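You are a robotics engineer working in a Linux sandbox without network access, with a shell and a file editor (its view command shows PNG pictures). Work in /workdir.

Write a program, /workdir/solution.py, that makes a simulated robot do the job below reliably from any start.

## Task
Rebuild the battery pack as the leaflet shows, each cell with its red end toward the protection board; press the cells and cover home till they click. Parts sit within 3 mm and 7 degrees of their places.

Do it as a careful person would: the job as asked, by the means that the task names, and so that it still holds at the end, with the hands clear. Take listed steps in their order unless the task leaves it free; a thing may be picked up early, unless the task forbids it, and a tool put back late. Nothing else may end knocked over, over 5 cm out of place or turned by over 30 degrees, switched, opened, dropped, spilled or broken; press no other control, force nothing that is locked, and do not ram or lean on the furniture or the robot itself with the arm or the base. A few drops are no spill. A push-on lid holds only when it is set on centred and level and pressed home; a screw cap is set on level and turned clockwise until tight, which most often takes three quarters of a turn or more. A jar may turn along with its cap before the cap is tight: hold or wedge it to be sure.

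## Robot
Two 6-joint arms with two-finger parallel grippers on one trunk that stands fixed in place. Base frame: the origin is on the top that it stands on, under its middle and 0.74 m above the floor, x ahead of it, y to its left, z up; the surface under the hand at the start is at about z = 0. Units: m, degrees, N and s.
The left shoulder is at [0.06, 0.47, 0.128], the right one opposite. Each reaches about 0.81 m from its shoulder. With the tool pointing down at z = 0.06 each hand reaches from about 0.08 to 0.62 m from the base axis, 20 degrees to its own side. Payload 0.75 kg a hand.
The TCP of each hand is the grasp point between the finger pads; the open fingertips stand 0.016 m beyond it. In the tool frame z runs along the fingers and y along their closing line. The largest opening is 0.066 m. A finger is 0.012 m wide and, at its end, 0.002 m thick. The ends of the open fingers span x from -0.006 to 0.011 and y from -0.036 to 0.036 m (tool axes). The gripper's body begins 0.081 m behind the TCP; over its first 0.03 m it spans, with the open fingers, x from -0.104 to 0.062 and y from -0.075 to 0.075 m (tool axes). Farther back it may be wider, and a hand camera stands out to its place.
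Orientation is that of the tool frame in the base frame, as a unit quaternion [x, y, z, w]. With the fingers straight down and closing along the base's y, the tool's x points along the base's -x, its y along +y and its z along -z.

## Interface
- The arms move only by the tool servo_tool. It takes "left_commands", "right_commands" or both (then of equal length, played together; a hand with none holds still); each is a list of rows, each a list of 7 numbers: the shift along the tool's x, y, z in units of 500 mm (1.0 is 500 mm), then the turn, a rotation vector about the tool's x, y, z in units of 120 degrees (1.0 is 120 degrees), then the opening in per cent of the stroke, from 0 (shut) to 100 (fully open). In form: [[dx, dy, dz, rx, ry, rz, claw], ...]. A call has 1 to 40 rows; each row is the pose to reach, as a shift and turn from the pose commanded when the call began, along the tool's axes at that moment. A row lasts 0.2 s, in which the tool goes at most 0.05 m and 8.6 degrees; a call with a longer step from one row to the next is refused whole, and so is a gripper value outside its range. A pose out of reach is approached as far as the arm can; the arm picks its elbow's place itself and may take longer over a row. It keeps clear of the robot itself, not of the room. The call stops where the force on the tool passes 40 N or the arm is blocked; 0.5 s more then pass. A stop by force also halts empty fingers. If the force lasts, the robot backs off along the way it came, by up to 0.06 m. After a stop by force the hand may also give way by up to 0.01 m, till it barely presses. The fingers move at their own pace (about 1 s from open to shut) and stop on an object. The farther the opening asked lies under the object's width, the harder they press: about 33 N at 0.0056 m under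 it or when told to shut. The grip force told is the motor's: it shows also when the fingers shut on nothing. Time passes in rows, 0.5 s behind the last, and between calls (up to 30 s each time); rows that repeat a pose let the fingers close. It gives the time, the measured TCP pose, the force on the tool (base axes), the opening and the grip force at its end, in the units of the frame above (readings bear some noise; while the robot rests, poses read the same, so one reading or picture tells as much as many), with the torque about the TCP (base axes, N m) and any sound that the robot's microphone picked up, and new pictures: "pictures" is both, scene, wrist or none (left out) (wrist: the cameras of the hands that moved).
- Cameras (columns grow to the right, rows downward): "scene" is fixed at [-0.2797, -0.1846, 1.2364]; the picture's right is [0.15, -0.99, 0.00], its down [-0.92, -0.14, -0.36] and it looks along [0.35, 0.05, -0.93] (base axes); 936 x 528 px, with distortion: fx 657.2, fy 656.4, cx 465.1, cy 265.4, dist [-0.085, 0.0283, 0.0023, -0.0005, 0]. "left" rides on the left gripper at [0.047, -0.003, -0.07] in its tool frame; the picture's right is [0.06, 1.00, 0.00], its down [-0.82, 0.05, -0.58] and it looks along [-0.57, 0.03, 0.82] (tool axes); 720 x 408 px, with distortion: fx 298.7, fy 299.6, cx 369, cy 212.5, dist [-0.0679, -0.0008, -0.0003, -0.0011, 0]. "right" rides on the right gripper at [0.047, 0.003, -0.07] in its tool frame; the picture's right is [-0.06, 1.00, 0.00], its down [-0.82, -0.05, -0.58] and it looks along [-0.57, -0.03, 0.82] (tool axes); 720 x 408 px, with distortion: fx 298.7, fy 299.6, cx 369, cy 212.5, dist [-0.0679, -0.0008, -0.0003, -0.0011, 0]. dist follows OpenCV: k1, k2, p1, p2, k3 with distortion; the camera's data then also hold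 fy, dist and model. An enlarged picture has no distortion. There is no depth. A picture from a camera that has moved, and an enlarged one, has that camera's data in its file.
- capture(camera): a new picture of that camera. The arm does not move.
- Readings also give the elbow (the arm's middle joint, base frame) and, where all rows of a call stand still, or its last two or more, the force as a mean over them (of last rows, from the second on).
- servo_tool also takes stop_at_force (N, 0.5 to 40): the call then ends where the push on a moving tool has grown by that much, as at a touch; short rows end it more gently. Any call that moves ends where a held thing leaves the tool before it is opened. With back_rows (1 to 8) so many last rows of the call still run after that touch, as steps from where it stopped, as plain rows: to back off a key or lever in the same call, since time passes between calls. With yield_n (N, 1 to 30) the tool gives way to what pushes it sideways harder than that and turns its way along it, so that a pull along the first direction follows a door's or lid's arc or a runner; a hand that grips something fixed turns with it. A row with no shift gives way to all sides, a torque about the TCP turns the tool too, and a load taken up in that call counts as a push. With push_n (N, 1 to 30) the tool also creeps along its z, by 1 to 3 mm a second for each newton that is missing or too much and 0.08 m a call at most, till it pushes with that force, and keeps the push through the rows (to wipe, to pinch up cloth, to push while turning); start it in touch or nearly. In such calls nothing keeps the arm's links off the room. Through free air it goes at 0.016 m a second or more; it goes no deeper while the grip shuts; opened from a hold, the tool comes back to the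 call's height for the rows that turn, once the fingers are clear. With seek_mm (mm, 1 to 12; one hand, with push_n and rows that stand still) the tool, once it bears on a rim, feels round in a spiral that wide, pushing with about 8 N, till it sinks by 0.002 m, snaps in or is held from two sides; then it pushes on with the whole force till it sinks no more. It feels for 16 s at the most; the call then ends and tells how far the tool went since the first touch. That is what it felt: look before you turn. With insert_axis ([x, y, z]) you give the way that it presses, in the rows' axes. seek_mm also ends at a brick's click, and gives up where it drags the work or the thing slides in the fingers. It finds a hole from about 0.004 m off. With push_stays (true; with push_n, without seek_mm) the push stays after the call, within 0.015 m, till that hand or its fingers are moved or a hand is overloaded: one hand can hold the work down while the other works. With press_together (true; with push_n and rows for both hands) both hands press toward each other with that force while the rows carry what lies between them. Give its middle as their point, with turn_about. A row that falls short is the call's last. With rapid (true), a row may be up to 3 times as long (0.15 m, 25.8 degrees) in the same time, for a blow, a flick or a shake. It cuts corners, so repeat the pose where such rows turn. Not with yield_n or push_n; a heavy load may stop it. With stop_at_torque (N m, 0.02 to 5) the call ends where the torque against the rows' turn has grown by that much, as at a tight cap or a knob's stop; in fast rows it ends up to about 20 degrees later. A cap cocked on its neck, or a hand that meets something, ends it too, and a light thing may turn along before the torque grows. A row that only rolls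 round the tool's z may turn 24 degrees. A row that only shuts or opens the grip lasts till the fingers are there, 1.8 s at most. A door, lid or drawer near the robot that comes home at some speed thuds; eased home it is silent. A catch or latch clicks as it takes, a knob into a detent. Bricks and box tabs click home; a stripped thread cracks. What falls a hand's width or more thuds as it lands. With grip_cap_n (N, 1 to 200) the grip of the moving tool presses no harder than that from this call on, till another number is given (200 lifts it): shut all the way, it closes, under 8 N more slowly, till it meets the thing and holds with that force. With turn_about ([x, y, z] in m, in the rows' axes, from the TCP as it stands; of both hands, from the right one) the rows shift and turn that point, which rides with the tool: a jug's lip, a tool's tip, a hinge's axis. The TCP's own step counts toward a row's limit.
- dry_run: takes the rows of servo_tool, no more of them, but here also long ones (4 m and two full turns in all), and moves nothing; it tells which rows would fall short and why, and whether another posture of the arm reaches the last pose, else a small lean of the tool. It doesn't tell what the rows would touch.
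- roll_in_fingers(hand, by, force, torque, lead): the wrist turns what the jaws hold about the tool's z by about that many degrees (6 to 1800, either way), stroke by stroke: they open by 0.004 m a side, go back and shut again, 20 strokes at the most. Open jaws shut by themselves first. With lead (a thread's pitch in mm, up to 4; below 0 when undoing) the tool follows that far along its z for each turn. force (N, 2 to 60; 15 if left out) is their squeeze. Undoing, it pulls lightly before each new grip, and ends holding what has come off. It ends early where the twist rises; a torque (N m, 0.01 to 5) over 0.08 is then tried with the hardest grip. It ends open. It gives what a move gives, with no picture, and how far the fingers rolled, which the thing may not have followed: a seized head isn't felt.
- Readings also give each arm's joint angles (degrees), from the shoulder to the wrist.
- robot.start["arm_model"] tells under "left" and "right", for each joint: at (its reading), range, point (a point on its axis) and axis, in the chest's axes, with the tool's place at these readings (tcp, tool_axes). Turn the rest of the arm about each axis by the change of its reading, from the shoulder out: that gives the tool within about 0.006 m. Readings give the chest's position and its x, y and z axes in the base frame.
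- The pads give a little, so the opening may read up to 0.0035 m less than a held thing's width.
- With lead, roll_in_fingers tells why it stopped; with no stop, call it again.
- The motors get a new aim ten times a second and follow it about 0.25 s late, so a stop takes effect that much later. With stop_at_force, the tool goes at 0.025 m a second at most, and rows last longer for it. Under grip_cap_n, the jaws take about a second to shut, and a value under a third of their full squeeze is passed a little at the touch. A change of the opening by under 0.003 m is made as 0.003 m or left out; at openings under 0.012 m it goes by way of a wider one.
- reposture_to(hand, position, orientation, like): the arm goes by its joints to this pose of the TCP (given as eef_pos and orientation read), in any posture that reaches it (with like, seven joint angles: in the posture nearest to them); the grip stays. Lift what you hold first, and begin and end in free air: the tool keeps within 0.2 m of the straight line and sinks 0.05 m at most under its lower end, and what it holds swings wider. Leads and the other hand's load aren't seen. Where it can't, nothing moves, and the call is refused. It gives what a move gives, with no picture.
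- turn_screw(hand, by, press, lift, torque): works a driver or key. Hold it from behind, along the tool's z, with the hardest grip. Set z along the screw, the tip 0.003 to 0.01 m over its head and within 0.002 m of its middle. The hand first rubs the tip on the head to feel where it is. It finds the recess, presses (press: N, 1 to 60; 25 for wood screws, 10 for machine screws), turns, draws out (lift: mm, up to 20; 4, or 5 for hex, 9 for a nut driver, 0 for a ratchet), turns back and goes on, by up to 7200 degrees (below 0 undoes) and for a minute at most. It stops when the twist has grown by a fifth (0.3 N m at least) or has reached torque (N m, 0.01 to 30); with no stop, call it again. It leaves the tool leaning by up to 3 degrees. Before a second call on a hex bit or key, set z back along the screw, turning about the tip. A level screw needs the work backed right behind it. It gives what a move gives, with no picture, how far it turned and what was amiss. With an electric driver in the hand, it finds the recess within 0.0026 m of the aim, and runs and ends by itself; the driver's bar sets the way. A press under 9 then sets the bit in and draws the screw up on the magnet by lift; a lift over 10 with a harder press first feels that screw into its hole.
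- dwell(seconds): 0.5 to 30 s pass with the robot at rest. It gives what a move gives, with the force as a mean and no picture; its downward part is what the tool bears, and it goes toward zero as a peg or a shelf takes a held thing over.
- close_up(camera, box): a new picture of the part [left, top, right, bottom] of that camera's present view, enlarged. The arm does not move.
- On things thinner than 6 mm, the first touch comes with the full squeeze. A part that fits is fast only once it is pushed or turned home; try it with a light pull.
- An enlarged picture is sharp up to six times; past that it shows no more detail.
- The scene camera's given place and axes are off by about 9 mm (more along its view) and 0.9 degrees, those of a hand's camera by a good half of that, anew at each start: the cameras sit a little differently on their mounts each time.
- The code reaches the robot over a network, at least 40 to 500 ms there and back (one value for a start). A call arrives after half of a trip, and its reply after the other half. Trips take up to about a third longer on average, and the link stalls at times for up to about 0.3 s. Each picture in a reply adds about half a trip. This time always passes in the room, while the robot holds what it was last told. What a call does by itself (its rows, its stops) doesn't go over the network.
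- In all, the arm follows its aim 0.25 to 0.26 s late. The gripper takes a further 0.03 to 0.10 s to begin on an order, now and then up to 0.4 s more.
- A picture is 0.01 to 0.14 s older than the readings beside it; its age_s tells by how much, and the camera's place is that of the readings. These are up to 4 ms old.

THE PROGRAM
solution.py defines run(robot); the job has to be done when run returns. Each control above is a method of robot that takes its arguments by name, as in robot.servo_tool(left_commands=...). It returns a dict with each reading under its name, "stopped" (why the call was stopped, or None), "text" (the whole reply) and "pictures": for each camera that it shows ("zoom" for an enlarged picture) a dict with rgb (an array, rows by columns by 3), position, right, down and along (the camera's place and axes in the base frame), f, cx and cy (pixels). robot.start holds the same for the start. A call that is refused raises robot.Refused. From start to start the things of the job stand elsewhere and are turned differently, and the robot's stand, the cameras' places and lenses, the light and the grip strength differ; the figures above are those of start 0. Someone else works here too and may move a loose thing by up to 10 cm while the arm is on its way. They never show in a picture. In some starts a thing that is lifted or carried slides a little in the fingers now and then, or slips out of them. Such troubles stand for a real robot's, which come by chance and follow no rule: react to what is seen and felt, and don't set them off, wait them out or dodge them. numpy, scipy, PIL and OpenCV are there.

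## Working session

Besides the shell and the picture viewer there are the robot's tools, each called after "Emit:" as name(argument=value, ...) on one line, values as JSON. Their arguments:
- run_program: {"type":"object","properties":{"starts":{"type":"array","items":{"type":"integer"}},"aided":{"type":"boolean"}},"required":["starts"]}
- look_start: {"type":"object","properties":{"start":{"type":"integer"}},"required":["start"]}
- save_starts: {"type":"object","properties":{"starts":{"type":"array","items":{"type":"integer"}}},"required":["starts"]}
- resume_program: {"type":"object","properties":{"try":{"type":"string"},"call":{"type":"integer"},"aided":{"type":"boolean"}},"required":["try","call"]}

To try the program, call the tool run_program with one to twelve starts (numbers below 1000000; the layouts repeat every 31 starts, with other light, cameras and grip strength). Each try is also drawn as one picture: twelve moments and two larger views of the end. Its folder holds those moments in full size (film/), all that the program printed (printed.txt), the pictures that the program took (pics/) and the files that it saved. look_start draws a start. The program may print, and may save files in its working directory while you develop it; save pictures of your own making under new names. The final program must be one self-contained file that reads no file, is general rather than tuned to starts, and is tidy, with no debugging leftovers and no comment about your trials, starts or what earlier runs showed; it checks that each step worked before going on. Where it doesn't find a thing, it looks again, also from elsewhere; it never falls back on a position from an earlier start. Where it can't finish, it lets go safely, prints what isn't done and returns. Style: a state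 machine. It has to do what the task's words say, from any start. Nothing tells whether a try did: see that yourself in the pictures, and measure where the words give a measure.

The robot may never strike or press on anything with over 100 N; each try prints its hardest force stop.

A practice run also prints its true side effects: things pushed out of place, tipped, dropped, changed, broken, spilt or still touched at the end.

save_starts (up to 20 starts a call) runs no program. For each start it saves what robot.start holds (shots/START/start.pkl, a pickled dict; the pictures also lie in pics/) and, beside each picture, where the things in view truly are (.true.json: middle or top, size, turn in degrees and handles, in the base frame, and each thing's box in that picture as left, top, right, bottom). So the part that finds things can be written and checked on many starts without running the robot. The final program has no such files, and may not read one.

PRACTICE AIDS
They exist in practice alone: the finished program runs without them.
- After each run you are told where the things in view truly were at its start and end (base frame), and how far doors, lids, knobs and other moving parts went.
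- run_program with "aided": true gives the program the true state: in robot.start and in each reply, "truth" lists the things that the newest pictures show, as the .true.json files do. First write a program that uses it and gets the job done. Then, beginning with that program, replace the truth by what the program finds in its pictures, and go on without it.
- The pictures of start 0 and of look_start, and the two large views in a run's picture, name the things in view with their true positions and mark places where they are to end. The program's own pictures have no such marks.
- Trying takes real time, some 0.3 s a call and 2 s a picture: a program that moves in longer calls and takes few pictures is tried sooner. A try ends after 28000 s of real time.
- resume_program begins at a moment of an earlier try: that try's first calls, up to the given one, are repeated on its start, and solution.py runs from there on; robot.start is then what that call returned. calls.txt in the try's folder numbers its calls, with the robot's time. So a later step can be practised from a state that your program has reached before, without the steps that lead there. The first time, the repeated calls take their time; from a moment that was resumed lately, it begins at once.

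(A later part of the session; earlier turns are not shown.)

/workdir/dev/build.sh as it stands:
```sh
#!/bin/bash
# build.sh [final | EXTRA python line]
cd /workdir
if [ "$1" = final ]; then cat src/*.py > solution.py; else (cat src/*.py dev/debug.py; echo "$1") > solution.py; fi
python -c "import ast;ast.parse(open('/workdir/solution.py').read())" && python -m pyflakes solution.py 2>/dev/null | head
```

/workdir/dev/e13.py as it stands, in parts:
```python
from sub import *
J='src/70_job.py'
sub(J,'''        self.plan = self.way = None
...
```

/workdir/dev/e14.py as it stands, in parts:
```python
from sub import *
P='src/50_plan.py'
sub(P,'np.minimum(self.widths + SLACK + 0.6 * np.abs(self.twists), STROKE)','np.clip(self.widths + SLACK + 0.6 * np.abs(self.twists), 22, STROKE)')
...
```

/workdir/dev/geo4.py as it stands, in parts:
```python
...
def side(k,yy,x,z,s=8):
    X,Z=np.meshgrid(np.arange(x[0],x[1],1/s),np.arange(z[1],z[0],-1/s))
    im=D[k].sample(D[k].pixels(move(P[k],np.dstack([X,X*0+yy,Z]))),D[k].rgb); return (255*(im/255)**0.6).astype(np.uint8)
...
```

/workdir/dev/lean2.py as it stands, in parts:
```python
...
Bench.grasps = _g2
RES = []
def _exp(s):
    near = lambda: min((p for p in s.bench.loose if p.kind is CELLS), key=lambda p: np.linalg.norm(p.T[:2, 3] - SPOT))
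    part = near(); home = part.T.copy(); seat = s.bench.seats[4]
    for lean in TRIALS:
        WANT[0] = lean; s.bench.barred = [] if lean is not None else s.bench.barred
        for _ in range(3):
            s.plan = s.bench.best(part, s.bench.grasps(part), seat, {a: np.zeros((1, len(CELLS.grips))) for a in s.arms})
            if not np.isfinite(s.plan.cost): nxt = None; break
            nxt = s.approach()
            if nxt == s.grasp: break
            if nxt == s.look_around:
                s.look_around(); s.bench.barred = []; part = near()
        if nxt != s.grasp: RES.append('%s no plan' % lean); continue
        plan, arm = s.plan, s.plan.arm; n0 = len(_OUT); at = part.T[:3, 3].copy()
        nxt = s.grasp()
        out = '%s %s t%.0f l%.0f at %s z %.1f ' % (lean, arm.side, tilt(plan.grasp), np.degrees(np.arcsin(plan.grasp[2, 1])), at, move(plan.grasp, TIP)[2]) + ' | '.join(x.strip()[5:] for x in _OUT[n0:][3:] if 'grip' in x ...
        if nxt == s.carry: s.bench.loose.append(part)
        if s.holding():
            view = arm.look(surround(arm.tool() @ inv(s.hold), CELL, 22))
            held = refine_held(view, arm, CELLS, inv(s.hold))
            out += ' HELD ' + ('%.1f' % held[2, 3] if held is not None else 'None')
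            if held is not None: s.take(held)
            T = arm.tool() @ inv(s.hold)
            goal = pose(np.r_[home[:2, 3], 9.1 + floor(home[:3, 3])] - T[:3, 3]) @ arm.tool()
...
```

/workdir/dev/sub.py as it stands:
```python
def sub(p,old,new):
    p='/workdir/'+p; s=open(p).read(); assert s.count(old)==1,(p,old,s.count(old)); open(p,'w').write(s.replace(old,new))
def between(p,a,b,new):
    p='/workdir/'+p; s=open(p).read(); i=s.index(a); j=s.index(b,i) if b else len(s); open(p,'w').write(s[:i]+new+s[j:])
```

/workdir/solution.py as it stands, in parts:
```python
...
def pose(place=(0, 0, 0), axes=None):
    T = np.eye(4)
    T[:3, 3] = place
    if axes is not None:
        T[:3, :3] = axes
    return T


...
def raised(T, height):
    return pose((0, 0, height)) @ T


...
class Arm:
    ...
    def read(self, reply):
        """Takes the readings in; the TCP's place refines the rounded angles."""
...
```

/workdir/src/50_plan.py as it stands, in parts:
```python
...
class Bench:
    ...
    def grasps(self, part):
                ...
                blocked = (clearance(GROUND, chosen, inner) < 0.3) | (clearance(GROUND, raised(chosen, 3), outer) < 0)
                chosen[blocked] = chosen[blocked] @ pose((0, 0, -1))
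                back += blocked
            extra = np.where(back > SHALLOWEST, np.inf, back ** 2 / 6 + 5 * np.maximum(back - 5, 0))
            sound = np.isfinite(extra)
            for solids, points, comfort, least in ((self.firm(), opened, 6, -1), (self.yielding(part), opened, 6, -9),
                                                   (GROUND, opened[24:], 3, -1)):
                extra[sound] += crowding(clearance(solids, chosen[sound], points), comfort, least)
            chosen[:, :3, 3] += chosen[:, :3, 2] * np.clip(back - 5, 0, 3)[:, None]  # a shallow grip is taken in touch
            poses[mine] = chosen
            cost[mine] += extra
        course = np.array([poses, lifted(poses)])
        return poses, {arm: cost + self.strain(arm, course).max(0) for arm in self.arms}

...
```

Emit:
run_program(starts=[420034], aided=true)

```text
start 420034: the program ran to its end; ended at 406 s after 220 calls; force stops 0; side effects: none; picture: runs/038_start420034/film.png
truly, at the start (base frame, m): green protection board middle [0.102, -0.186, 0.01], turned -78.0 degrees; green cell middle [0.097, 0.216, 0.016], turned 52.0 degrees; green cell middle [0.049, 0.14, 0.009], turned -94.0 degrees; green cell middle [0.068, 0.068, 0.015], turned 12.0 degrees; green cell middle [0.102, -0.114, 0.015], turned 81.0 degrees; green cell middle [0.216, 0.241, 0.014], turned 86.0 degrees; green cell middle [0.283, 0.264, 0.014], turned 175.0 degrees; battery cover middle [0.271, 0.03, 0.014], turned -90.0 degrees; battery leaflet middle [0.428, 0.05, 0.133], turned -90.0 degrees; battery shell middle [0.183, 0.05, 0.019], turned -90.0 degrees; beige kit board middle [0.183, 0.05, 0.006], turned -90.0 degrees; grey tray middle [0.288, 0.425, 0.02], turned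 -90.0 degrees; yellow cloth middle [0.296, 0.446, 0.023], its own corners [[0.317, 0.335, 0.005], [0.327, 0.449, 0.005], [0.217, 0.522, 0.005], [0.351, 0.414, 0.005]], 21% lying open; netbook leaflet middle [0.489, 0.13, 0.723], turned -90.0 degrees
truly, at the end (base frame, m): green protection board middle [0.102, -0.186, 0.01], turned -78.0 degrees; green cell middle [0.097, 0.216, 0.016], turned 51.0 degrees; green cell middle [-0.03, 0.153, 0.009], turned -98.0 degrees; green cell middle [0.05, 0.131, 0.013], turned 9.0 degrees; green cell middle [0.102, -0.115, 0.015], turned 82.0 degrees; green cell middle [0.216, 0.241, 0.014], turned 86.0 degrees; green cell middle [0.283, 0.263, 0.014], turned 175.0 degrees; battery cover middle [0.271, 0.03, 0.014], turned -90.0 degrees; yellow cloth middle [0.296, 0.446, 0.023], its own corners [[0.317, 0.335, 0.005], [0.327, 0.449, 0.005], [0.217, 0.522, 0.005], [0.351, 0.414, 0.005]], 21% lying open; grey tray middle [0.288, 0.425, 0.02], turned -90.0 degrees
30 left t30 l-30 at [ -88.1 -134.4    9.1] z 6.5  True (-85.9 -134.5 10.6|t30) [2.2 1.5 4.1] [ 1.6  1.  10.1] | True 0 17.00 (-86.6 -135.4 6.3|t30) |  True (-89.6 -117.1 54.1|t31) [-2.7 -3.  -3.4] [-0.9  0.4 -4.2] HELD 15.1
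30 left t30 l-30 at [ -93.1 -132.5    9.1] z 5.8  True (-65.8 -135.1 10.0|t30) [3.4 0.7 4.2] [1.5 1.6 9.3] | True 0 17.00 (-66.8 -135.6 6.3|t30) |  True (-72.1 -118.1 52.7|t30) [-5.6 -3.5 -4.9] [-0.8  0.4 -4.2] HELD 14.0
36 left t36 l36 at [ -92.2 -131.     9.1] z 9.4  True (-115.5 -126.5 13.9|t36) [0.6 2.6 4.5] [ 4.1  1.  13.9] | True 0 14.30 (-115.2 -127.8 12.8|t36) |  False (-117.7 -128.9 25.1|t36) [ -6.  -25.7 -36.5] [-0.4  2.7  0. LOST
30 left t30 l30 at [ -91.7 -137.2    9.1] z 6.8  True (-99.6 -138.0 8.6|t30) [-0.2 -0.2  1.8] [1.  1.  6.6] | True 0 17.00 (-99.5 -138.0 6.6|t31) |  True (-104.6 -118.9 56.0|t31) [-3.3 -2.2 -1.8] [ 0.2  0.  -4.6] HELD 14.9
36 left t36 l36 at [ -90.3 -139.8    9.1] z 7.5  True (-89.1 -140.1 9.3|t36) [1.2 0.8 1.9] [2.2 1.3 8. ] | True 0 17.00 (-89.1 -140.2 7.2|t36) |  True (-91.9 -120.4 50.8|t37) [-4.1 -5.  -5.3] [-0.8 -0.1 -3.6] HELD 14.5
30 left t32 l-30 at [ -88.5 -140.1    9.1] z 6.8  True (-80.1 -142.3 8.6|t32) [0.2 0.2 1.8] [3.5 1.4 9.4] | True 0 16.70 (-79.2 -141.7 6.9|t32) |  True (-86.1 -121.3 54.0|t32) [-1.9 -1.1 -3.6] [-0.1  0.1 -4.9] HELD 13.0
42 left t42 l-42 at [ -91.5 -133.5    9.1] z 7.8  True (-83.1 -133.0 13.2|t42) [0.6 2.7 5.4] [ 4.7  2.3 14.3] | True 0 16.70 (-82.8 -133.9 10.1|t42) |  True (-81.4 -106.7 53.3|t42) [-1.1 -0.8 -2.9] [-1.  -0.3 -3.8] HELD 19.2
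48 left t49 l-48 at [ -17.9 -114.2   14.2] z 15.6  True (-21.7 -89.7 17.1|t49) [-0.2  1.7  1.5] [ 0.5 11.6  9.6] | True 0 17.00 (-19.3 -89.7 17.0|t50) |  True (-49.4 -85.0 57.8|t50) [ 1.1 -2.7 -1.4] [ 0.9 -5.  -3.1] HELD 25.9
Stopped because None. Not done: protection board, cell 1 of the far row, cell 2 of the far row, cell 3 of the far row, cell 1 of the near row, cell 2 of the near row, cell 3 of the near row, cover.
be su ca ca se lo fi  39 pics 220 calls
```

```bash
cd /workdir/dev; ./build.sh "$(cat lean2.py)
SPOT=(68,-200); TRIALS=[42,48,48,48,48,48,48,54,54,48]"
```

```text
(no output)
```

Emit:
run_program(starts=[420016], aided=true)

```text
start 420016: the program ran to its end; ended at 335 s after 201 calls; force stops 0; side effects: none; picture: runs/039_start420016/film.png
truly, at the start (base frame, m): green protection board middle [0.3, -0.258, 0.01], turned -150.0 degrees; green cell middle [0.201, 0.15, 0.015], turned -90.0 degrees; green cell middle [0.076, 0.03, 0.009], turned -76.0 degrees; green cell middle [0.084, -0.068, 0.009], turned 90.0 degrees; green cell middle [0.172, -0.15, 0.014], turned 157.0 degrees; green cell middle [0.283, 0.18, 0.015], turned 90.0 degrees; green cell middle [0.396, 0.182, 0.014], turned 76.0 degrees; battery cover middle [0.371, -0.02, 0.014], turned -90.0 degrees; battery shell middle [0.283, 0.0, 0.019], turned -90.0 degrees; beige kit board middle [0.283, 0.0, 0.006], turned -90.0 degrees; battery leaflet middle [0.531, -0.062, 0.133], turned -89.0 degrees; grey tray middle [0.388, 0.375, 0.02], turned -90.0 degrees; yellow cloth middle [0.396, 0.397, 0.023], its own corners [[0.417, 0.285, 0.005], [0.427, 0.399, 0.005], [0.317, 0.472, 0.005], [0.451, 0.364, 0.005]], 21% lying open
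truly, at the end (base frame, m): green protection board middle [0.3, -0.258, 0.01], turned -150.0 degrees; green cell middle [0.201, 0.15, 0.015], turned -90.0 degrees; green cell middle [0.076, 0.03, 0.009], turned -76.0 degrees; green cell middle [0.05, -0.067, 0.009], turned 85.0 degrees; green cell middle [0.172, -0.15, 0.014], turned 157.0 degrees; green cell middle [0.283, 0.18, 0.015], turned 90.0 degrees; green cell middle [0.396, 0.182, 0.014], turned 76.0 degrees; battery cover middle [0.371, -0.02, 0.014], turned -90.0 degrees; yellow cloth middle [0.396, 0.397, 0.023], its own corners [[0.417, 0.285, 0.005], [0.427, 0.399, 0.005], [0.317, 0.472, 0.005], [0.451, 0.364, 0.005]], 21% lying open; grey tray middle [0.388, 0.375, 0.02], turned -90.0 degrees
42 right t42 l42 at [  65.6 -198.8    9.1] z 7.6  True (65.6 -197.5 10.3|t42) [0.1 2.6 2.7] [ 2.3 -2.1  7.7] | True 0 16.90 (64.7 -200.7 7.6|t43) |  True (71.1 -178.5 46.2|t43) [ 3.1 -6.2 -7.2] [-0.6  0.1 -4.3] HELD 16.4
48 right t48 l-48 at [  71.1 -207.3    9.2] z 7.9  True (71.8 -208.0 10.9|t48) [0.7 0.8 3. ] [2.3 0.9 7.4] | True 0 17.00 (71.3 -207.8 8.6|t49) |  True (72.2 -180.2 46.2|t49) [ 0.5 -4.  -5. ] [-1.  -0.2 -3.9] HELD 16.1
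48 right t48 l48 at [  68.8 -227.6    9.1] z 7.8  True (68.5 -228.3 10.8|t48) [-0.3  0.8  3.1] [ 2.5 -0.6  6. ] | True 0 14.50 (68.1 -231.6 11.2|t50) |  False (71.7 -231.3 16.6|t49) [  2.3 -31.7 -36.8] [-1.  -0.4 -0.6] LOST
48 right t48 l48 at [  68.7 -241.2    9.6] z 8.3  True (60.6 -241.9 10.1|t48) [-0.   0.8  1.8] [2.2 0.  6.3] | True 0 14.90 (60.5 -244.1 11.1|t49) |  False (63.9 -243.4 19.8|t48) [  3.  -30.9 -34. ] [1.2 0.6 0.3] LOST
48 right t48 l48 at [  69.5 -250.9    9.1] z 7.8  True (69.7 -250.3 10.3|t48) [0.4 2.1 2.6] [ 1.2 -3.2  7.9] | True 0 16.90 (69.2 -250.8 8.9|t48) |  True (73.7 -222.0 46.0|t48) [ 2.  -2.5 -5.8] [-1.4  0.  -4. ] HELD 17.0
48 right t48 l48 at [  65.3 -227.1    9.3] z 7.9  True (63.6 -227.2 10.5|t48) [-1.6  1.4  2.6] [2.5 0.2 5. ] | True 0 16.90 (64.5 -226.9 8.1|t48) |  True (71.4 -200.3 45.2|t48) [ 3.7 -4.6 -5.9] [-0.9 -0.2 -4.2] HELD 17.0
48 right t48 l-48 at [  68.  -238.9    9.1] z 7.8  True (68.0 -239.5 10.7|t48) [0.2 0.9 3. ] [ 1.9 -0.6  5.7] | True 0 17.00 (67.1 -239.2 8.4|t48) |  True (72.3 -211.3 47.6|t48) [ 2.2 -3.3 -3.7] [ 1.   1.5 -3.4] HELD 16.1
54 right t54 l-54 at [  69.1 -202.4    9.4] z 8.3  True (68.9 -202.4 13.3|t54) [-0.1  1.7  5. ] [ 2.9 -2.8 13.6] | True 0 0.00 (68.8 -202.4 13.3|t54) | True 25.00 25.00 (68.7 -202.4 13.4|t54) |  True (69.3 -205.3 38.5|t5 EMPTY
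54 right t54 l54 at [  67.7 -216.8    9.7] z 8.6  True (58.8 -215.0 13.1|t54) [-0.8  2.7  4.5] [ 2.9 -2.1 11.6] | True 0 0.00 (58.7 -215.0 13.1|t54) | True 25.00 25.00 (58.5 -215.1 13.1|t54) |  True (59.8 -216.7 38.2|t5 EMPTY
48 right t48 l48 at [  65.4 -239.1    9.1] z 7.8  True (64.2 -239.9 10.8|t48) [-1.   0.7  3. ] [ 2.9 -0.4  8.8] | True 0 16.60 (63.4 -240.5 9.5|t49) |  True (71.0 -210.7 44.0|t48) [ 3.2 -1.5 -8.1] [-0.3  0.6 -4.2] HELD 18.1
Stopped because None. Not done: protection board, cell 1 of the far row, cell 2 of the far row, cell 3 of the far row, cell 1 of the near row, cell 2 of the near row, cell 3 of the near row, cover.
be su ca ca se fi  33 pics 201 calls
```

```bash
cd /workdir/dev; python - <<'E'
s=open('lean2.py').read()
s=s.replace("    for lean in TRIALS:\n","    for lean, UP[0], UP[1] in TRIALS:\n").replace("RES = []","RES = []; UP = [0, 0]")
s=s.replace("out = '%s %s t%.0f l%.0f at %s z %.1f ' % (lean, arm.side,","out = '%s %s t%.0f l%.0f at %s z %.1f ' % (lean, str(UP) + arm.side[0],")
s=s.replace("if 'grip' in x or 'glide' in x)[:170]","if 'grip' in x or 'glide' in x).replace('True ', '')[:88]")
open('lean3.py','w').write(s)
E
cat > b3.sh <<'E'
./build.sh "$(cat lean3.py)
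$1"
sed -i 's/raised(plan.grasp @ pose((0, 0, -8)), 12)/raised(plan.grasp @ pose((0, 0, UP[0] - 20)), UP[0])/; s/np.clip(back - 5, 0, 3)/np.clip(back - 5, 0, UP[1])/' ../solution.py
grep -c "UP\[" ../solution.py
E
bash b3.sh "SPOT=(68,-200); TRIALS=[(48,u,d) for _ in range(5) for u,d in ((0,0),(0,2),(6,0),(6,2))]"
```

```text
3
```

Emit:
run_program(starts=[420016,420015], aided=true)

```text
start 420016: the program ran to its end; ended at 721 s after 444 calls; force stops 0; side effects: none; picture: runs/040_start420016/film.png
truly, at the start (base frame, m): green protection board middle [0.3, -0.258, 0.01], turned -150.0 degrees; green cell middle [0.201, 0.15, 0.015], turned -90.0 degrees; green cell middle [0.076, 0.03, 0.009], turned -76.0 degrees; green cell middle [0.084, -0.068, 0.009], turned 90.0 degrees; green cell middle [0.172, -0.15, 0.014], turned 157.0 degrees; green cell middle [0.283, 0.18, 0.015], turned 90.0 degrees; green cell middle [0.396, 0.182, 0.014], turned 76.0 degrees; battery cover middle [0.371, -0.02, 0.014], turned -90.0 degrees; battery shell middle [0.283, 0.0, 0.019], turned -90.0 degrees; beige kit board middle [0.283, 0.0, 0.006], turned -90.0 degrees; battery leaflet middle [0.531, -0.062, 0.133], turned -89.0 degrees; grey tray middle [0.388, 0.375, 0.02], turned -90.0 degrees; yellow cloth middle [0.396, 0.397, 0.023], its own corners [[0.417, 0.285, 0.005], [0.427, 0.399, 0.005], [0.317, 0.472, 0.005], [0.451, 0.364, 0.005]], 21% lying open
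truly, at the end (base frame, m): green protection board middle [0.3, -0.258, 0.01], turned -150.0 degrees; green cell middle [0.201, 0.15, 0.015], turned -90.0 degrees; green cell middle [0.076, 0.03, 0.009], turned -76.0 degrees; green cell middle [0.053, -0.073, 0.009], turned 98.0 degrees; green cell middle [0.172, -0.15, 0.014], turned 157.0 degrees; green cell middle [0.283, 0.18, 0.015], turned 90.0 degrees; green cell middle [0.396, 0.182, 0.014], turned 76.0 degrees; battery cover middle [0.371, -0.02, 0.014], turned -90.0 degrees; yellow cloth middle [0.396, 0.397, 0.023], its own corners [[0.417, 0.285, 0.005], [0.427, 0.399, 0.005], [0.317, 0.472, 0.005], [0.451, 0.364, 0.005]], 21% lying open; grey tray middle [0.388, 0.375, 0.02], turned -90.0 degrees
D 17.5
48 [0, 2]r t48 l48 at [  68.4 -212.2    9.8] z 8.5  (67.2 -213.1 10.8|t48) [-1.3  0.6  2.3] [2.4 1.3 3.8] | 0 17.00 (68.0 -213.4 8.4|t48) | HELD 16.0
48 [6, 0]r t48 l-48 at [  71.6 -206.3    9.3] z 9.2  (80.2 -203.0 11.2|t48) [0.7 3.  1.9] [3.4 0.3 6.2] | 0 16.60 (77.6 -208.5 9.8|t48) |  ( HELD 18.4
48 [6, 2]r t48 l-48 at [  68.5 -197.2    9.3] z 7.9  (76.9 -193.2 11.2|t48) [0.4 5.  3.3] [ 4.6 -1.6  9.9] | 0 16.20 (75.8 -199.9 10.5|t49)  HELD 19.3
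48 [0, 0]r t48 l-48 at [  69.6 -207.9    9.3] z 9.2  (77.9 -203.4 10.7|t48) [0.3 4.1 1.5] [5.8 0.2 9.7] | 0 16.60 (76.4 -211.2 9.9|t48) |  ( HELD 18.5
48 [0, 2]r t48 l48 at [  69.5 -201.     9.1] z 7.8  (68.3 -198.6 11.1|t48) [-1.4  3.8  3.3] [4.1 0.9 7.5] | 0 16.60 (68.3 -203.9 9.9|t48) | HELD 18.7
48 [6, 0]r t48 l-48 at [  71.  -205.3    9.1] z 9.1  (70.5 -203.2 11.1|t48) [-0.6  2.1  2. ] [ 1.7 -0.6  5. ] | 0 16.70 (70.4 -206.5 9.9|t49 HELD 18.1
48 [6, 2]r t48 l48 at [  71.1 -223.2    9.1] z 7.8  (70.8 -221.3 10.9|t48) [-0.5  3.5  3.2] [4.9 2.6 7.3] | 0 16.90 (70.5 -226.8 8.9|t48) | HELD 17.2
48 [0, 0]r t48 l48 at [  71.5 -230.8    9.9] z 9.2  (70.6 -228.7 10.8|t48) [-0.9  2.8  1.6] [3.2 1.3 5.2] | 0 16.90 (71.4 -234.7 8.9|t48) | HELD 17.0
48 [0, 2]r t48 l-48 at [  73.4 -232.7    9.1] z 7.8  (73.2 -229.6 10.7|t48) [-0.3  4.6  2.9] [ 3.8 -0.5  8.9] | 0 16.60 (72.8 -237.1 9.5|t49 HELD 17.8
48 [6, 0]r t48 l-48 at [  73.  -235.9    9.1] z 9.1  (73.4 -234.5 11.0|t48) [0.4 1.3 1.9] [3.4 1.  4.6] | 0 16.80 (73.7 -236.0 8.9|t48) |  ( HELD 16.2
48 [6, 2]r t48 l-48 at [  70.9 -218.2    9.1] z 7.8  (71.3 -216.9 10.6|t48) [0.2 2.7 2.8] [4.4 2.  8.7] | 0 16.60 (71.2 -221.2 9.4|t49) |  ( HELD 17.6
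48 [0, 0]r t48 l-48 at [  71.5 -216.9    9.3] z 9.3  (71.6 -214.8 10.6|t48) [0.1 2.1 1.3] [3.6 1.8 6.3] | 0 16.90 (71.7 -220.0 9.2|t48) |  ( HELD 16.6
48 [0, 2]r t48 l-48 at [  69.7 -198.4    9.1] z 7.8  (70.0 -193.7 10.8|t49) [0.1 6.1 3.1] [ 7.7  1.1 12. ] | 0 15.40 (69.3 -197.0 11.0|t49)  LOST
48 [6, 0]r t48 l48 at [  69.3 -204.5   10. ] z 9.3  (69.4 -203.3 10.7|t48) [-0.   1.9  1.5] [2.4 1.  5.6] | 0 16.90 (69.4 -206.4 9.2|t48) | HELD 16.9
48 [6, 2]r t48 l-48 at [  73.8 -228.5    9.1] z 7.8  (74.3 -227.6 11.0|t48) [0.2 2.4 3.2] [4.  0.1 7.4] | 0 16.90 (72.9 -228.6 8.6|t48) |  ( HELD 16.4
Stopped because None. Not done: protection board, cell 1 of the far row, cell 2 of the far row, cell 3 of the far row, cell 1 of the near row, cell 2 of the near row, cell 3 of the near row, cover.
be su ca ca se lo fi  64 pics 444 calls

start 420015: the program ran to its end; ended at 237 s after 128 calls; force stops 0; side effects: none; picture: runs/040_start420015/film.png
truly, at the start (base frame, m): green protection board middle [0.165, -0.312, 0.01], turned 80.0 degrees; green cell middle [0.101, 0.062, 0.013], turned 5.0 degrees; green cell middle [0.073, -0.039, 0.009], turned 115.0 degrees; green cell middle [0.043, -0.089, 0.009], turned 59.0 degrees; green cell middle [0.151, -0.224, 0.016], turned -75.0 degrees; green cell middle [0.233, 0.13, 0.015], turned 90.0 degrees; green cell middle [0.308, 0.13, 0.015], turned -90.0 degrees; battery cover middle [0.321, -0.07, 0.014], turned -90.0 degrees; yellow cloth middle [0.346, 0.347, 0.023], its own corners [[0.367, 0.235, 0.005], [0.377, 0.349, 0.005], [0.267, 0.422, 0.005], [0.401, 0.314, 0.005]], 21% lying open; grey tray middle [0.338, 0.325, 0.02], turned -90.0 degrees
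truly, at the end (base frame, m): green protection board middle [0.165, -0.312, 0.01], turned 80.0 degrees; green cell middle [0.101, 0.062, 0.013], turned 5.0 degrees; green cell middle [0.073, -0.039, 0.009], turned 115.0 degrees; green cell middle [0.018, -0.056, 0.009], turned 39.0 degrees; green cell middle [0.151, -0.224, 0.016], turned -75.0 degrees; green cell middle [0.233, 0.13, 0.015], turned 90.0 degrees; green cell middle [0.308, 0.13, 0.015], turned -90.0 degrees; battery cover middle [0.321, -0.07, 0.014], turned -90.0 degrees; yellow cloth middle [0.346, 0.347, 0.023], its own corners [[0.367, 0.235, 0.005], [0.377, 0.349, 0.005], [0.267, 0.422, 0.005], [0.401, 0.314, 0.005]], 21% lying open; grey tray middle [0.338, 0.325, 0.02], turned -90.0 degrees
48 [0, 0]r t48 l48 at [  39.  -189.5    9.1] z 9.1  (38.6 -188.5 10.6|t48) [-0.4  1.   1.5] [0.3 0.6 2.6] | 0 16.80 (38.4 -189.4 8.9|t48) | HELD 18.2
48 [0, 2]r t48 l48 at [  22.2 -218.     9.1] z 7.8  (23.8 -215.5 10.2|t48) [2.3 3.8 2.5] [  2.  -12.5  11.5] | 0 16.00 (21.7 -217.3 9.7|t48 LOST
48 [6, 0]r t50 l48 at [  23.9 -224.5    9.1] z 10.4  (25.6 -222.5 11.0|t50) [0.9 0.6 0.6] [ 2.5 -4.1  6.8] | 0 16.80 (24.8 -223.6 10.3|t50)  HELD 19.5
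48 [6, 2]r t48 l48 at [  15.2 -206.8    9.1] z 8.4  (14.2 -204.3 10.9|t49) [-0.5  3.1  2.5] [ 1.3 -7.1  7.1] | 0 16.80 (12.8 -206.3 8.5|t49 HELD 17.1
48 no plan
48 no plan
48 no plan
48 no plan
48 no plan
48 no plan
48 no plan
48 no plan
48 no plan
48 no plan
48 no plan
48 no plan
48 no plan
48 no plan
48 no plan
48 no plan
Stopped because None. Not done: protection board, cell 1 of the far row, cell 2 of the far row, cell 3 of the far row, cell 1 of the near row, cell 2 of the near row, cell 3 of the near row, cover.
be su ca ca se lo fi  25 pics 128 calls
```

```bash
cd /workdir/dev; python - <<'E'
from sub import *
sub('src/70_job.py','''raised(plan.grasp @ pose((0, 0, -8)), 12)''','''raised(plan.grasp @ pose((0, 0, -12)), 8)''')
sub('src/50_plan.py','''            chosen[:, :3, 3] += chosen[:, :3, 2] * np.clip(back - 5, 0, 3)[:, None]  # a shallow grip is taken in touch
''','''            chosen[:, :3, 3] += chosen[:, :3, 2] * np.maximum(back - 7, 0)[:, None]  # the shallowest touch the ground
''')
E
./build.sh "$(cat lean2.py)
SPOT=(-89,-134); TRIALS=[30,30,30,36,30,30,36]"
```

```text
(no output)
```

Emit:
run_program(starts=[420034], aided=true)

```text
start 420034: the program ran to its end; ended at 384 s after 215 calls; force stops 0; side effects: none; picture: runs/041_start420034/film.png
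truly, at the start (base frame, m): green protection board middle [0.102, -0.186, 0.01], turned -78.0 degrees; green cell middle [0.097, 0.216, 0.016], turned 52.0 degrees; green cell middle [0.049, 0.14, 0.009], turned -94.0 degrees; green cell middle [0.068, 0.068, 0.015], turned 12.0 degrees; green cell middle [0.102, -0.114, 0.015], turned 81.0 degrees; green cell middle [0.216, 0.241, 0.014], turned 86.0 degrees; green cell middle [0.283, 0.264, 0.014], turned 175.0 degrees; battery cover middle [0.271, 0.03, 0.014], turned -90.0 degrees; battery leaflet middle [0.428, 0.05, 0.133], turned -90.0 degrees; battery shell middle [0.183, 0.05, 0.019], turned -90.0 degrees; beige kit board middle [0.183, 0.05, 0.006], turned -90.0 degrees; grey tray middle [0.288, 0.425, 0.02], turned -90.0 degrees; yellow cloth middle [0.296, 0.446, 0.023], its own corners [[0.317, 0.335, 0.005], [0.327, 0.449, 0.005], [0.217, 0.522, 0.005], [0.351, 0.414, 0.005]], 21% lying open; netbook leaflet middle [0.489, 0.13, 0.723], turned -90.0 degrees
truly, at the end (base frame, m): green protection board middle [0.102, -0.186, 0.01], turned -78.0 degrees; green cell middle [0.097, 0.216, 0.016], turned 52.0 degrees; green cell middle [0.044, 0.141, 0.009], turned -96.0 degrees; green cell middle [0.068, 0.068, 0.015], turned 12.0 degrees; green cell middle [0.102, -0.114, 0.015], turned 82.0 degrees; green cell middle [0.216, 0.241, 0.014], turned 86.0 degrees; green cell middle [0.283, 0.264, 0.014], turned 175.0 degrees; battery cover middle [0.271, 0.03, 0.014], turned -90.0 degrees; yellow cloth middle [0.296, 0.446, 0.023], its own corners [[0.317, 0.335, 0.005], [0.327, 0.449, 0.005], [0.217, 0.522, 0.005], [0.351, 0.414, 0.005]], 21% lying open; grey tray middle [0.288, 0.425, 0.02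], turned -90.0 degrees
30 left t30 l-30 at [ -88.3 -134.8    9.1] z 6.5  True (-86.4 -134.8 10.3|t30) [1.8 1.6 3.7] [1.  1.5 7.5] | True 0 17.00 (-87.3 -135.7 6.5|t30) |  True (-89.7 -118.1 54.7|t30) [-2.2 -3.6 -3.1] [-0.7  0.7 -4.8] HELD 15.4
30 left t30 l-30 at [ -92.2 -136.     9.1] z 6.5  True (-89.3 -136.7 8.8|t30) [2.8 0.8 2.3] [ 1.6 -0.1  7.2] | True 0 17.00 (-90.5 -137.6 6.4|t30) |  True (-95.2 -120.3 55.1|t30) [-4.4 -3.7 -2.6] [ 0.3  0.3 -4.4] HELD 14.3
30 left t30 l30 at [ -92.1 -137.6    9.1] z 6.5  True (-91.9 -138.5 8.2|t30) [0.1 0.6 1.7] [3.1 0.9 8. ] | True 0 17.00 (-91.7 -138.6 6.7|t30) |  True (-94.3 -121.7 55.9|t30) [-1.5 -4.2 -2.1] [-1.1  1.1 -4.7] HELD 16.4
36 left t36 l-36 at [ -88.  -142.8    9.1] z 6.7  True (-79.0 -143.6 8.9|t36) [1.2 1.6 2.2] [ 2.2 -0.4  7.9] | True 0 17.00 (-78.9 -143.9 7.1|t36) |  True (-80.2 -122.7 52.3|t36) [-2.9 -3.4 -3.8] [-1.5 -0.7 -3.9] HELD 15.2
30 left t30 l30 at [ -92.5 -141.1    9.1] z 6.1  True (-99.7 -141.1 7.9|t30) [0.6 0.9 1.8] [ 3.3  2.8 11.4] | True 0 17.00 (-98.6 -141.8 6.6|t30) |  True (-101.4 -121.3 55.9|t30) [-1.7 -0.6 -2. ] [ 0.   0.1 -3.7] HELD 14.5
30 left t30 l30 at [ -89.7 -139.     9.1] z 6.3  True (-98.1 -138.6 7.7|t30) [-0.5  1.2  1.4] [ 3.1 -0.3  8.3] | True 0 17.00 (-98.3 -139.2 6.4|t30) |  True (-99.6 -120.8 54.5|t30) [-1.6 -2.6 -3.2] [-0.5 -0.6 -4.5] HELD 14.4
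36 left t36 l36 at [ -90.4 -136.2    9.2] z 7.6  True (-89.6 -136.6 10.3|t36) [0.9 0.8 2.7] [2.7 1.5 9.3] | True 0 17.00 (-90.6 -137.9 7.1|t36) |  True (-89.7 -113.4 52.6|t36) [-1.4 -0.1 -3.4] [-0.8  0.6 -3.4] HELD 14.5
Stopped because None. Not done: protection board, cell 1 of the far row, cell 2 of the far row, cell 3 of the far row, cell 1 of the near row, cell 2 of the near row, cell 3 of the near row, cover.
be su ca ca se fi  37 pics 215 calls
```

```bash
cd /workdir/dev; ./build.sh; awk '/plan cover/{f=1} f' ../runs/034_start420024/log.txt | grep -v lead_for | cut -c1-200 | sed -n '1,200p' | grep -v "pic \|find_seated True"
```

```text
   plan cover right 0.00 (19.7 88.8 4.5|y-0.3 p0.5 r-0.2) (19.7 88.9 10.5|t1) try 1 twist 0
> inspect call 283
   fit_shell [ 0.2 -0.1 -0.9 -0.3 -0.   0.1] 0.90/672(e0.74/189)
   find_seated False cell 2 of the far row (-13.0 15.0 26.0|y0.0 p0.0 r-0.0) 0.00/0(e0.00/0)
   fit_shell [ 0.1 -0.3 -0.3 -0.3  0.1  0. ] 0.86/877(e0.69/217)
   find_seated False cell 1 of the near row (55.8 -14.8 26.4|y0.4 p0.1 r0.0) 0.66/127(e0.54/46)
   fit_shell [-0.   0.1 -0.3 -0.3  0.1  0. ] 0.91/751(e0.76/193)
   find_seated False cell 3 of the near row (-82.0 -15.0 26.0|y0.0 p0.0 r-0.0) 0.00/0(e0.00/0)
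   fit_shell [ 0.3 -0.5  0.5 -0.   0.3 -0. ] 0.89/882(e0.77/286)
> choose call 295
   plan cover right 0.00 (19.7 88.8 4.5|y-0.3 p0.5 r-0.2) (19.7 88.9 10.5|t1) try 2 twist 0
> take_aim call 295
   fit_shell [ 0.1 -0.1  0.  -0.3  0.2 -0. ] 0.90/976(e0.73/241)
> approach call 298
   refine_part (20.4 88.0 5.0|y-0.1 p-0.1 r-0.2) 0.94/665(e1.00/58)
   plan right 0.07 (20.4 88.1 11.0|t0)
> grasp call 301
      glide True (18.3 89.1 32.4|t0) [-2.2  1.   1.4] [-0.3  1.1  2.9]
      settle True [ 0.  -0.5 -0.8] 0.46
      glide True (21.8 88.9 15.5|t0) [1.4 0.8 4.5] [0.8 1.3 2.2]
      settle True [-1.1  0.2 -0.4] 0.35
      grip True 0 56.70 (19.2 88.5 10.7|t0)
      glide True (19.1 87.1 64.0|t1) [ 0.  -1.5 -3.6] [-0.3 -0.1 -4.2]
   width 56.70 held (1.9 0.0 21.7|y-179.9 p0.4 r0.0)
> carry call 309
   refine_held (1.9 -0.0 22.8|y-180.0 p0.5 r-0.3) 1.00/798(e1.00/56)
> lay call 312
      glide True (-2.5 -0.3 49.6|t0) [-1.6 -0.4  1.8] [0.6 1.4 2.1]
      settle True [-0.4 -0.5  0.5] 0.57
      glide True (-2.0 1.3 42.7|t0) [-1.1  1.1  2.9] [-0.4  1.4  0.9]
      settle False [-1.5  1.3 -0.4] 0.60
      glide True (-0.3 0.0 33.5|t1) [ 0.7 -0.1 -1.2] [0.3 2.7 1.6]
      settle True [ 0.5 -0.3 -0.6] 0.37
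      glide True (-0.8 0.1 31.4|t0) [0.2 0.1 8.6] [-1.5 -6.4 10.2]
> back_off call 327
      glide True (-2.1 0.3 46.4|t0) [ -1.3   0.1 -10. ] [ 0.8 -1.8 -3.8]
> carry call 328
   refine_held (1.9 -0.1 27.0|y-180.0 p0.5 r0.0) 1.00/781(e1.00/53)
> lay call 331
      glide True (-2.5 0.4 55.3|t0) [-1.6  0.3  3.3] [0.8 0.4 3.5]
      settle False [-0.5  0.7  1.4] 0.42
      glide True (-3.3 0.3 49.7|t1) [-2.3  0.1  5.7] [0.4 1.5 1.9]
      settle False [-0.7 -0.9 -1.5] 0.57
      glide True (-1.6 -0.2 40.4|t0) [-0.6 -0.3  1.4] [1.  2.1 1. ]
      settle True [ 0.1 -0.1 -0.2] 0.32
      glide True (-4.7 1.6 37.3|t1) [-3.7  1.6 10.3] [ 0.2 -1.8 15.9]
> back_off call 345
      glide True (-0.5 0.1 49.9|t1) [  4.3  -1.6 -12.4] [-0.3  0.6 -4.1]
> carry call 346
   refine_held (1.7 -0.2 26.8|y179.9 p-0.3 r0.5) 1.00/788(e1.00/58)
> lay call 349
      glide True (-4.6 2.0 52.4|t1) [-3.7  1.9  0.7] [0.1 3.1 2. ]
      settle True [ 0.3 -0.1 -0.4] 0.08
      glide True (-0.1 -0.2 45.4|t0) [ 1.  -0.4  1.7] [-0.9 -0.9  1.1]
      settle False [ 2.1 -0.6 -0.1] 0.56
      glide True (-3.3 1.3 41.2|t1) [-2.2  1.2  2.4] [-1.5 -2.1  1.5]
      settle False [ 1.  -0.5 -1.3] 0.18
      glide True (-2.5 0.5 36.9|t1) [-1.4  0.5 10.1] [-1.5 -2.6 13.9]
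> back_off call 362
      glide True (-1.6 2.0 52.9|t1) [ 0.9  1.5 -8.9] [ 1.2 -0.7 -3.5]
> recover call 363
      glide True (81.2 -79.4 25.5|t1) [-0.   0.7  0.7] [1.3 1.  1.4]
      glide True (81.2 -79.7 16.9|t1) [-0.  -0.4  0.9] [0.5 0.9 1.5]
      grip True 65.00 64.50 (81.8 -79.3 16.2|t1)
      glide True (84.1 -80.5 45.7|t1) [ 2.3 -1.2 -0.5] [ 0.2  0.  -3.8]
> survey call 370
   find_shell (0.7 -0.1 1.1|y-0.1 p0.2 r0.0) 0.87/1005(e0.81/359) 0.45/1066(e0.13/368) 0.41/973(e0.08/353)
   loose co(81.6 -79.1 4.5|y179.5 p-0.6 r0.1)
> search call 373
   loose co(81.6 -79.1 4.5|y179.5 p-0.6 r0.1)
> choose call 373
   plan cover right 0.07 (20.4 88.0 5.0|y-0.1 p-0.1 r-0.2) (20.4 88.1 11.0|t0) try 4 twist 0
> check call 373
   fit_shell [ 0.2 -0.1 -1.  -0.   0.1 -0. ] 0.99/201(e1.00/4)
   fit_shell [ 0.4 -0.  -1.2 -0.2  0.1 -0. ] 0.97/160(e1.00/3)
   fit_shell [ 0.4 -0.  -1.2 -0.2  0.1 -0. ] 0.97/160(e1.00/3)
   find_seated False cover (0.0 -0.7 19.2|y0.4 p0.0 r0.2) 0.01/754(e0.00/116)
   refine_part None 0.46/475(e0.45/49) 0.54/209(e0.02/51) 0.57/523(e0.17/54) 0.81/200(e0.00/25) 0.66/453(e0.20/69) 0.72/172(e0.10/20)
> survey call 377
   find_shell (0.7 -0.2 1.1|y-0.1 p0.2 r0.0) 0.88/1005(e0.81/359) 0.45/1066(e0.14/368) 0.41/973(e0.08/353)
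   loose co(81.6 -79.1 4.5|y179.5 p-0.6 r0.1)
> search call 380
   loose co(81.6 -79.1 4.5|y179.5 p-0.6 r0.1)
> choose call 380
   plan cover right 0.00 (81.6 -79.1 4.5|y179.5 p-0.6 r0.1) (81.5 -79.1 10.5|t1) try 5 twist 0
> take_aim call 380
   fit_shell [ 0.3 -0.   0.3 -0.2  0.2 -0. ] 0.85/974(e0.72/243)
> approach call 384
   refine_part (80.4 -79.1 5.0|y180.0 p0.1 r0.2) 0.93/664(e1.00/59)
   plan right 0.08 (80.4 -79.1 11.0|t0)
> grasp call 388
      glide True (81.4 -78.5 30.2|t0) [ 0.9  0.5 -0.8] [-0.6  1.   2.1]
      settle True [-0.4 -0.1 -1.2] 0.74
      glide True (77.6 -78.7 12.6|t0) [-2.9  0.4  1.6] [-0.1  1.   1.9]
      settle False [ 1.5 -1.  -1.4] 0.49
      grip True 0 56.70 (81.3 -79.8 9.7|t1)
      glide True (83.4 -80.0 64.4|t1) [ 2.3 -0.5 -2.3] [ 0.7 -0.5 -4.3]
   width 56.70 held (2.1 -0.0 20.7|y180.0 p-0.3 r0.2)
> carry call 399
   refine_held (1.6 -0.1 21.2|y179.9 p-0.2 r0.5) 1.00/795(e1.00/54)
> lay call 403
      glide True (-2.9 2.2 49.5|t1) [-1.9  2.   3.1] [-0.2  0.4  1.4]
      settle False [ 0.4 -0.6  1.9] 0.51
      glide True (-2.1 1.6 40.4|t1) [-1.1  1.5  2. ] [1.7 0.9 1.5]
      settle True [-0.3 -0.6 -0.1] 0.51
      glide True (-1.3 0.1 34.7|t0) [-0.3 -0.   1.3] [0.1 1.1 2.1]
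      settle False [-0.2  0.6 -0.7] 0.09
      glide True (-1.1 0.5 25.6|t1) [-0.1  0.4  4.2] [ 0.3  0.2 11. ]
      grip True 65.00 64.50 (-2.6 0.6 25.7|t1)
      glide True (2.2 -2.2 48.0|t0) [ 4.7 -2.8 -7.7] [-0.2 -1.  -3.2]
> press call 416
      settle True [ 0.2 -0.4  0.1] 0.16
      glide True (1.4 0.4 41.7|t0) [ 1.   0.3 -0.5] [-0.4  1.2  2.1]
   ! call 425 right None ['heard: snap'] [-0.9  1.1 18.2]
   ! call 426 right None [] [-1.8  0.9 26.4]
      glide True (2.9 0.0 60.6|t0) [ 1.3 -0.7  2. ] [-0.1 -0.4 -2.7]
> choose call 428
   plan cover right 0.08 (80.4 -79.1 5.0|y180.0 p0.1 r0.2) (80.4 -79.1 11.0|t0) try 5 twist 0
> finish call 428
cpu {'begin': 0, 'survey': 6, 'calibrate': 15, 'search': 0, 'choose': 56, 'approach': 20, 'grasp': 1, 'carry': 2, 'lay': 1, 'check': 3, 'press': 1, 'inspect': 1, 'take_aim': 0, 'back_off': 0, 'recover
```

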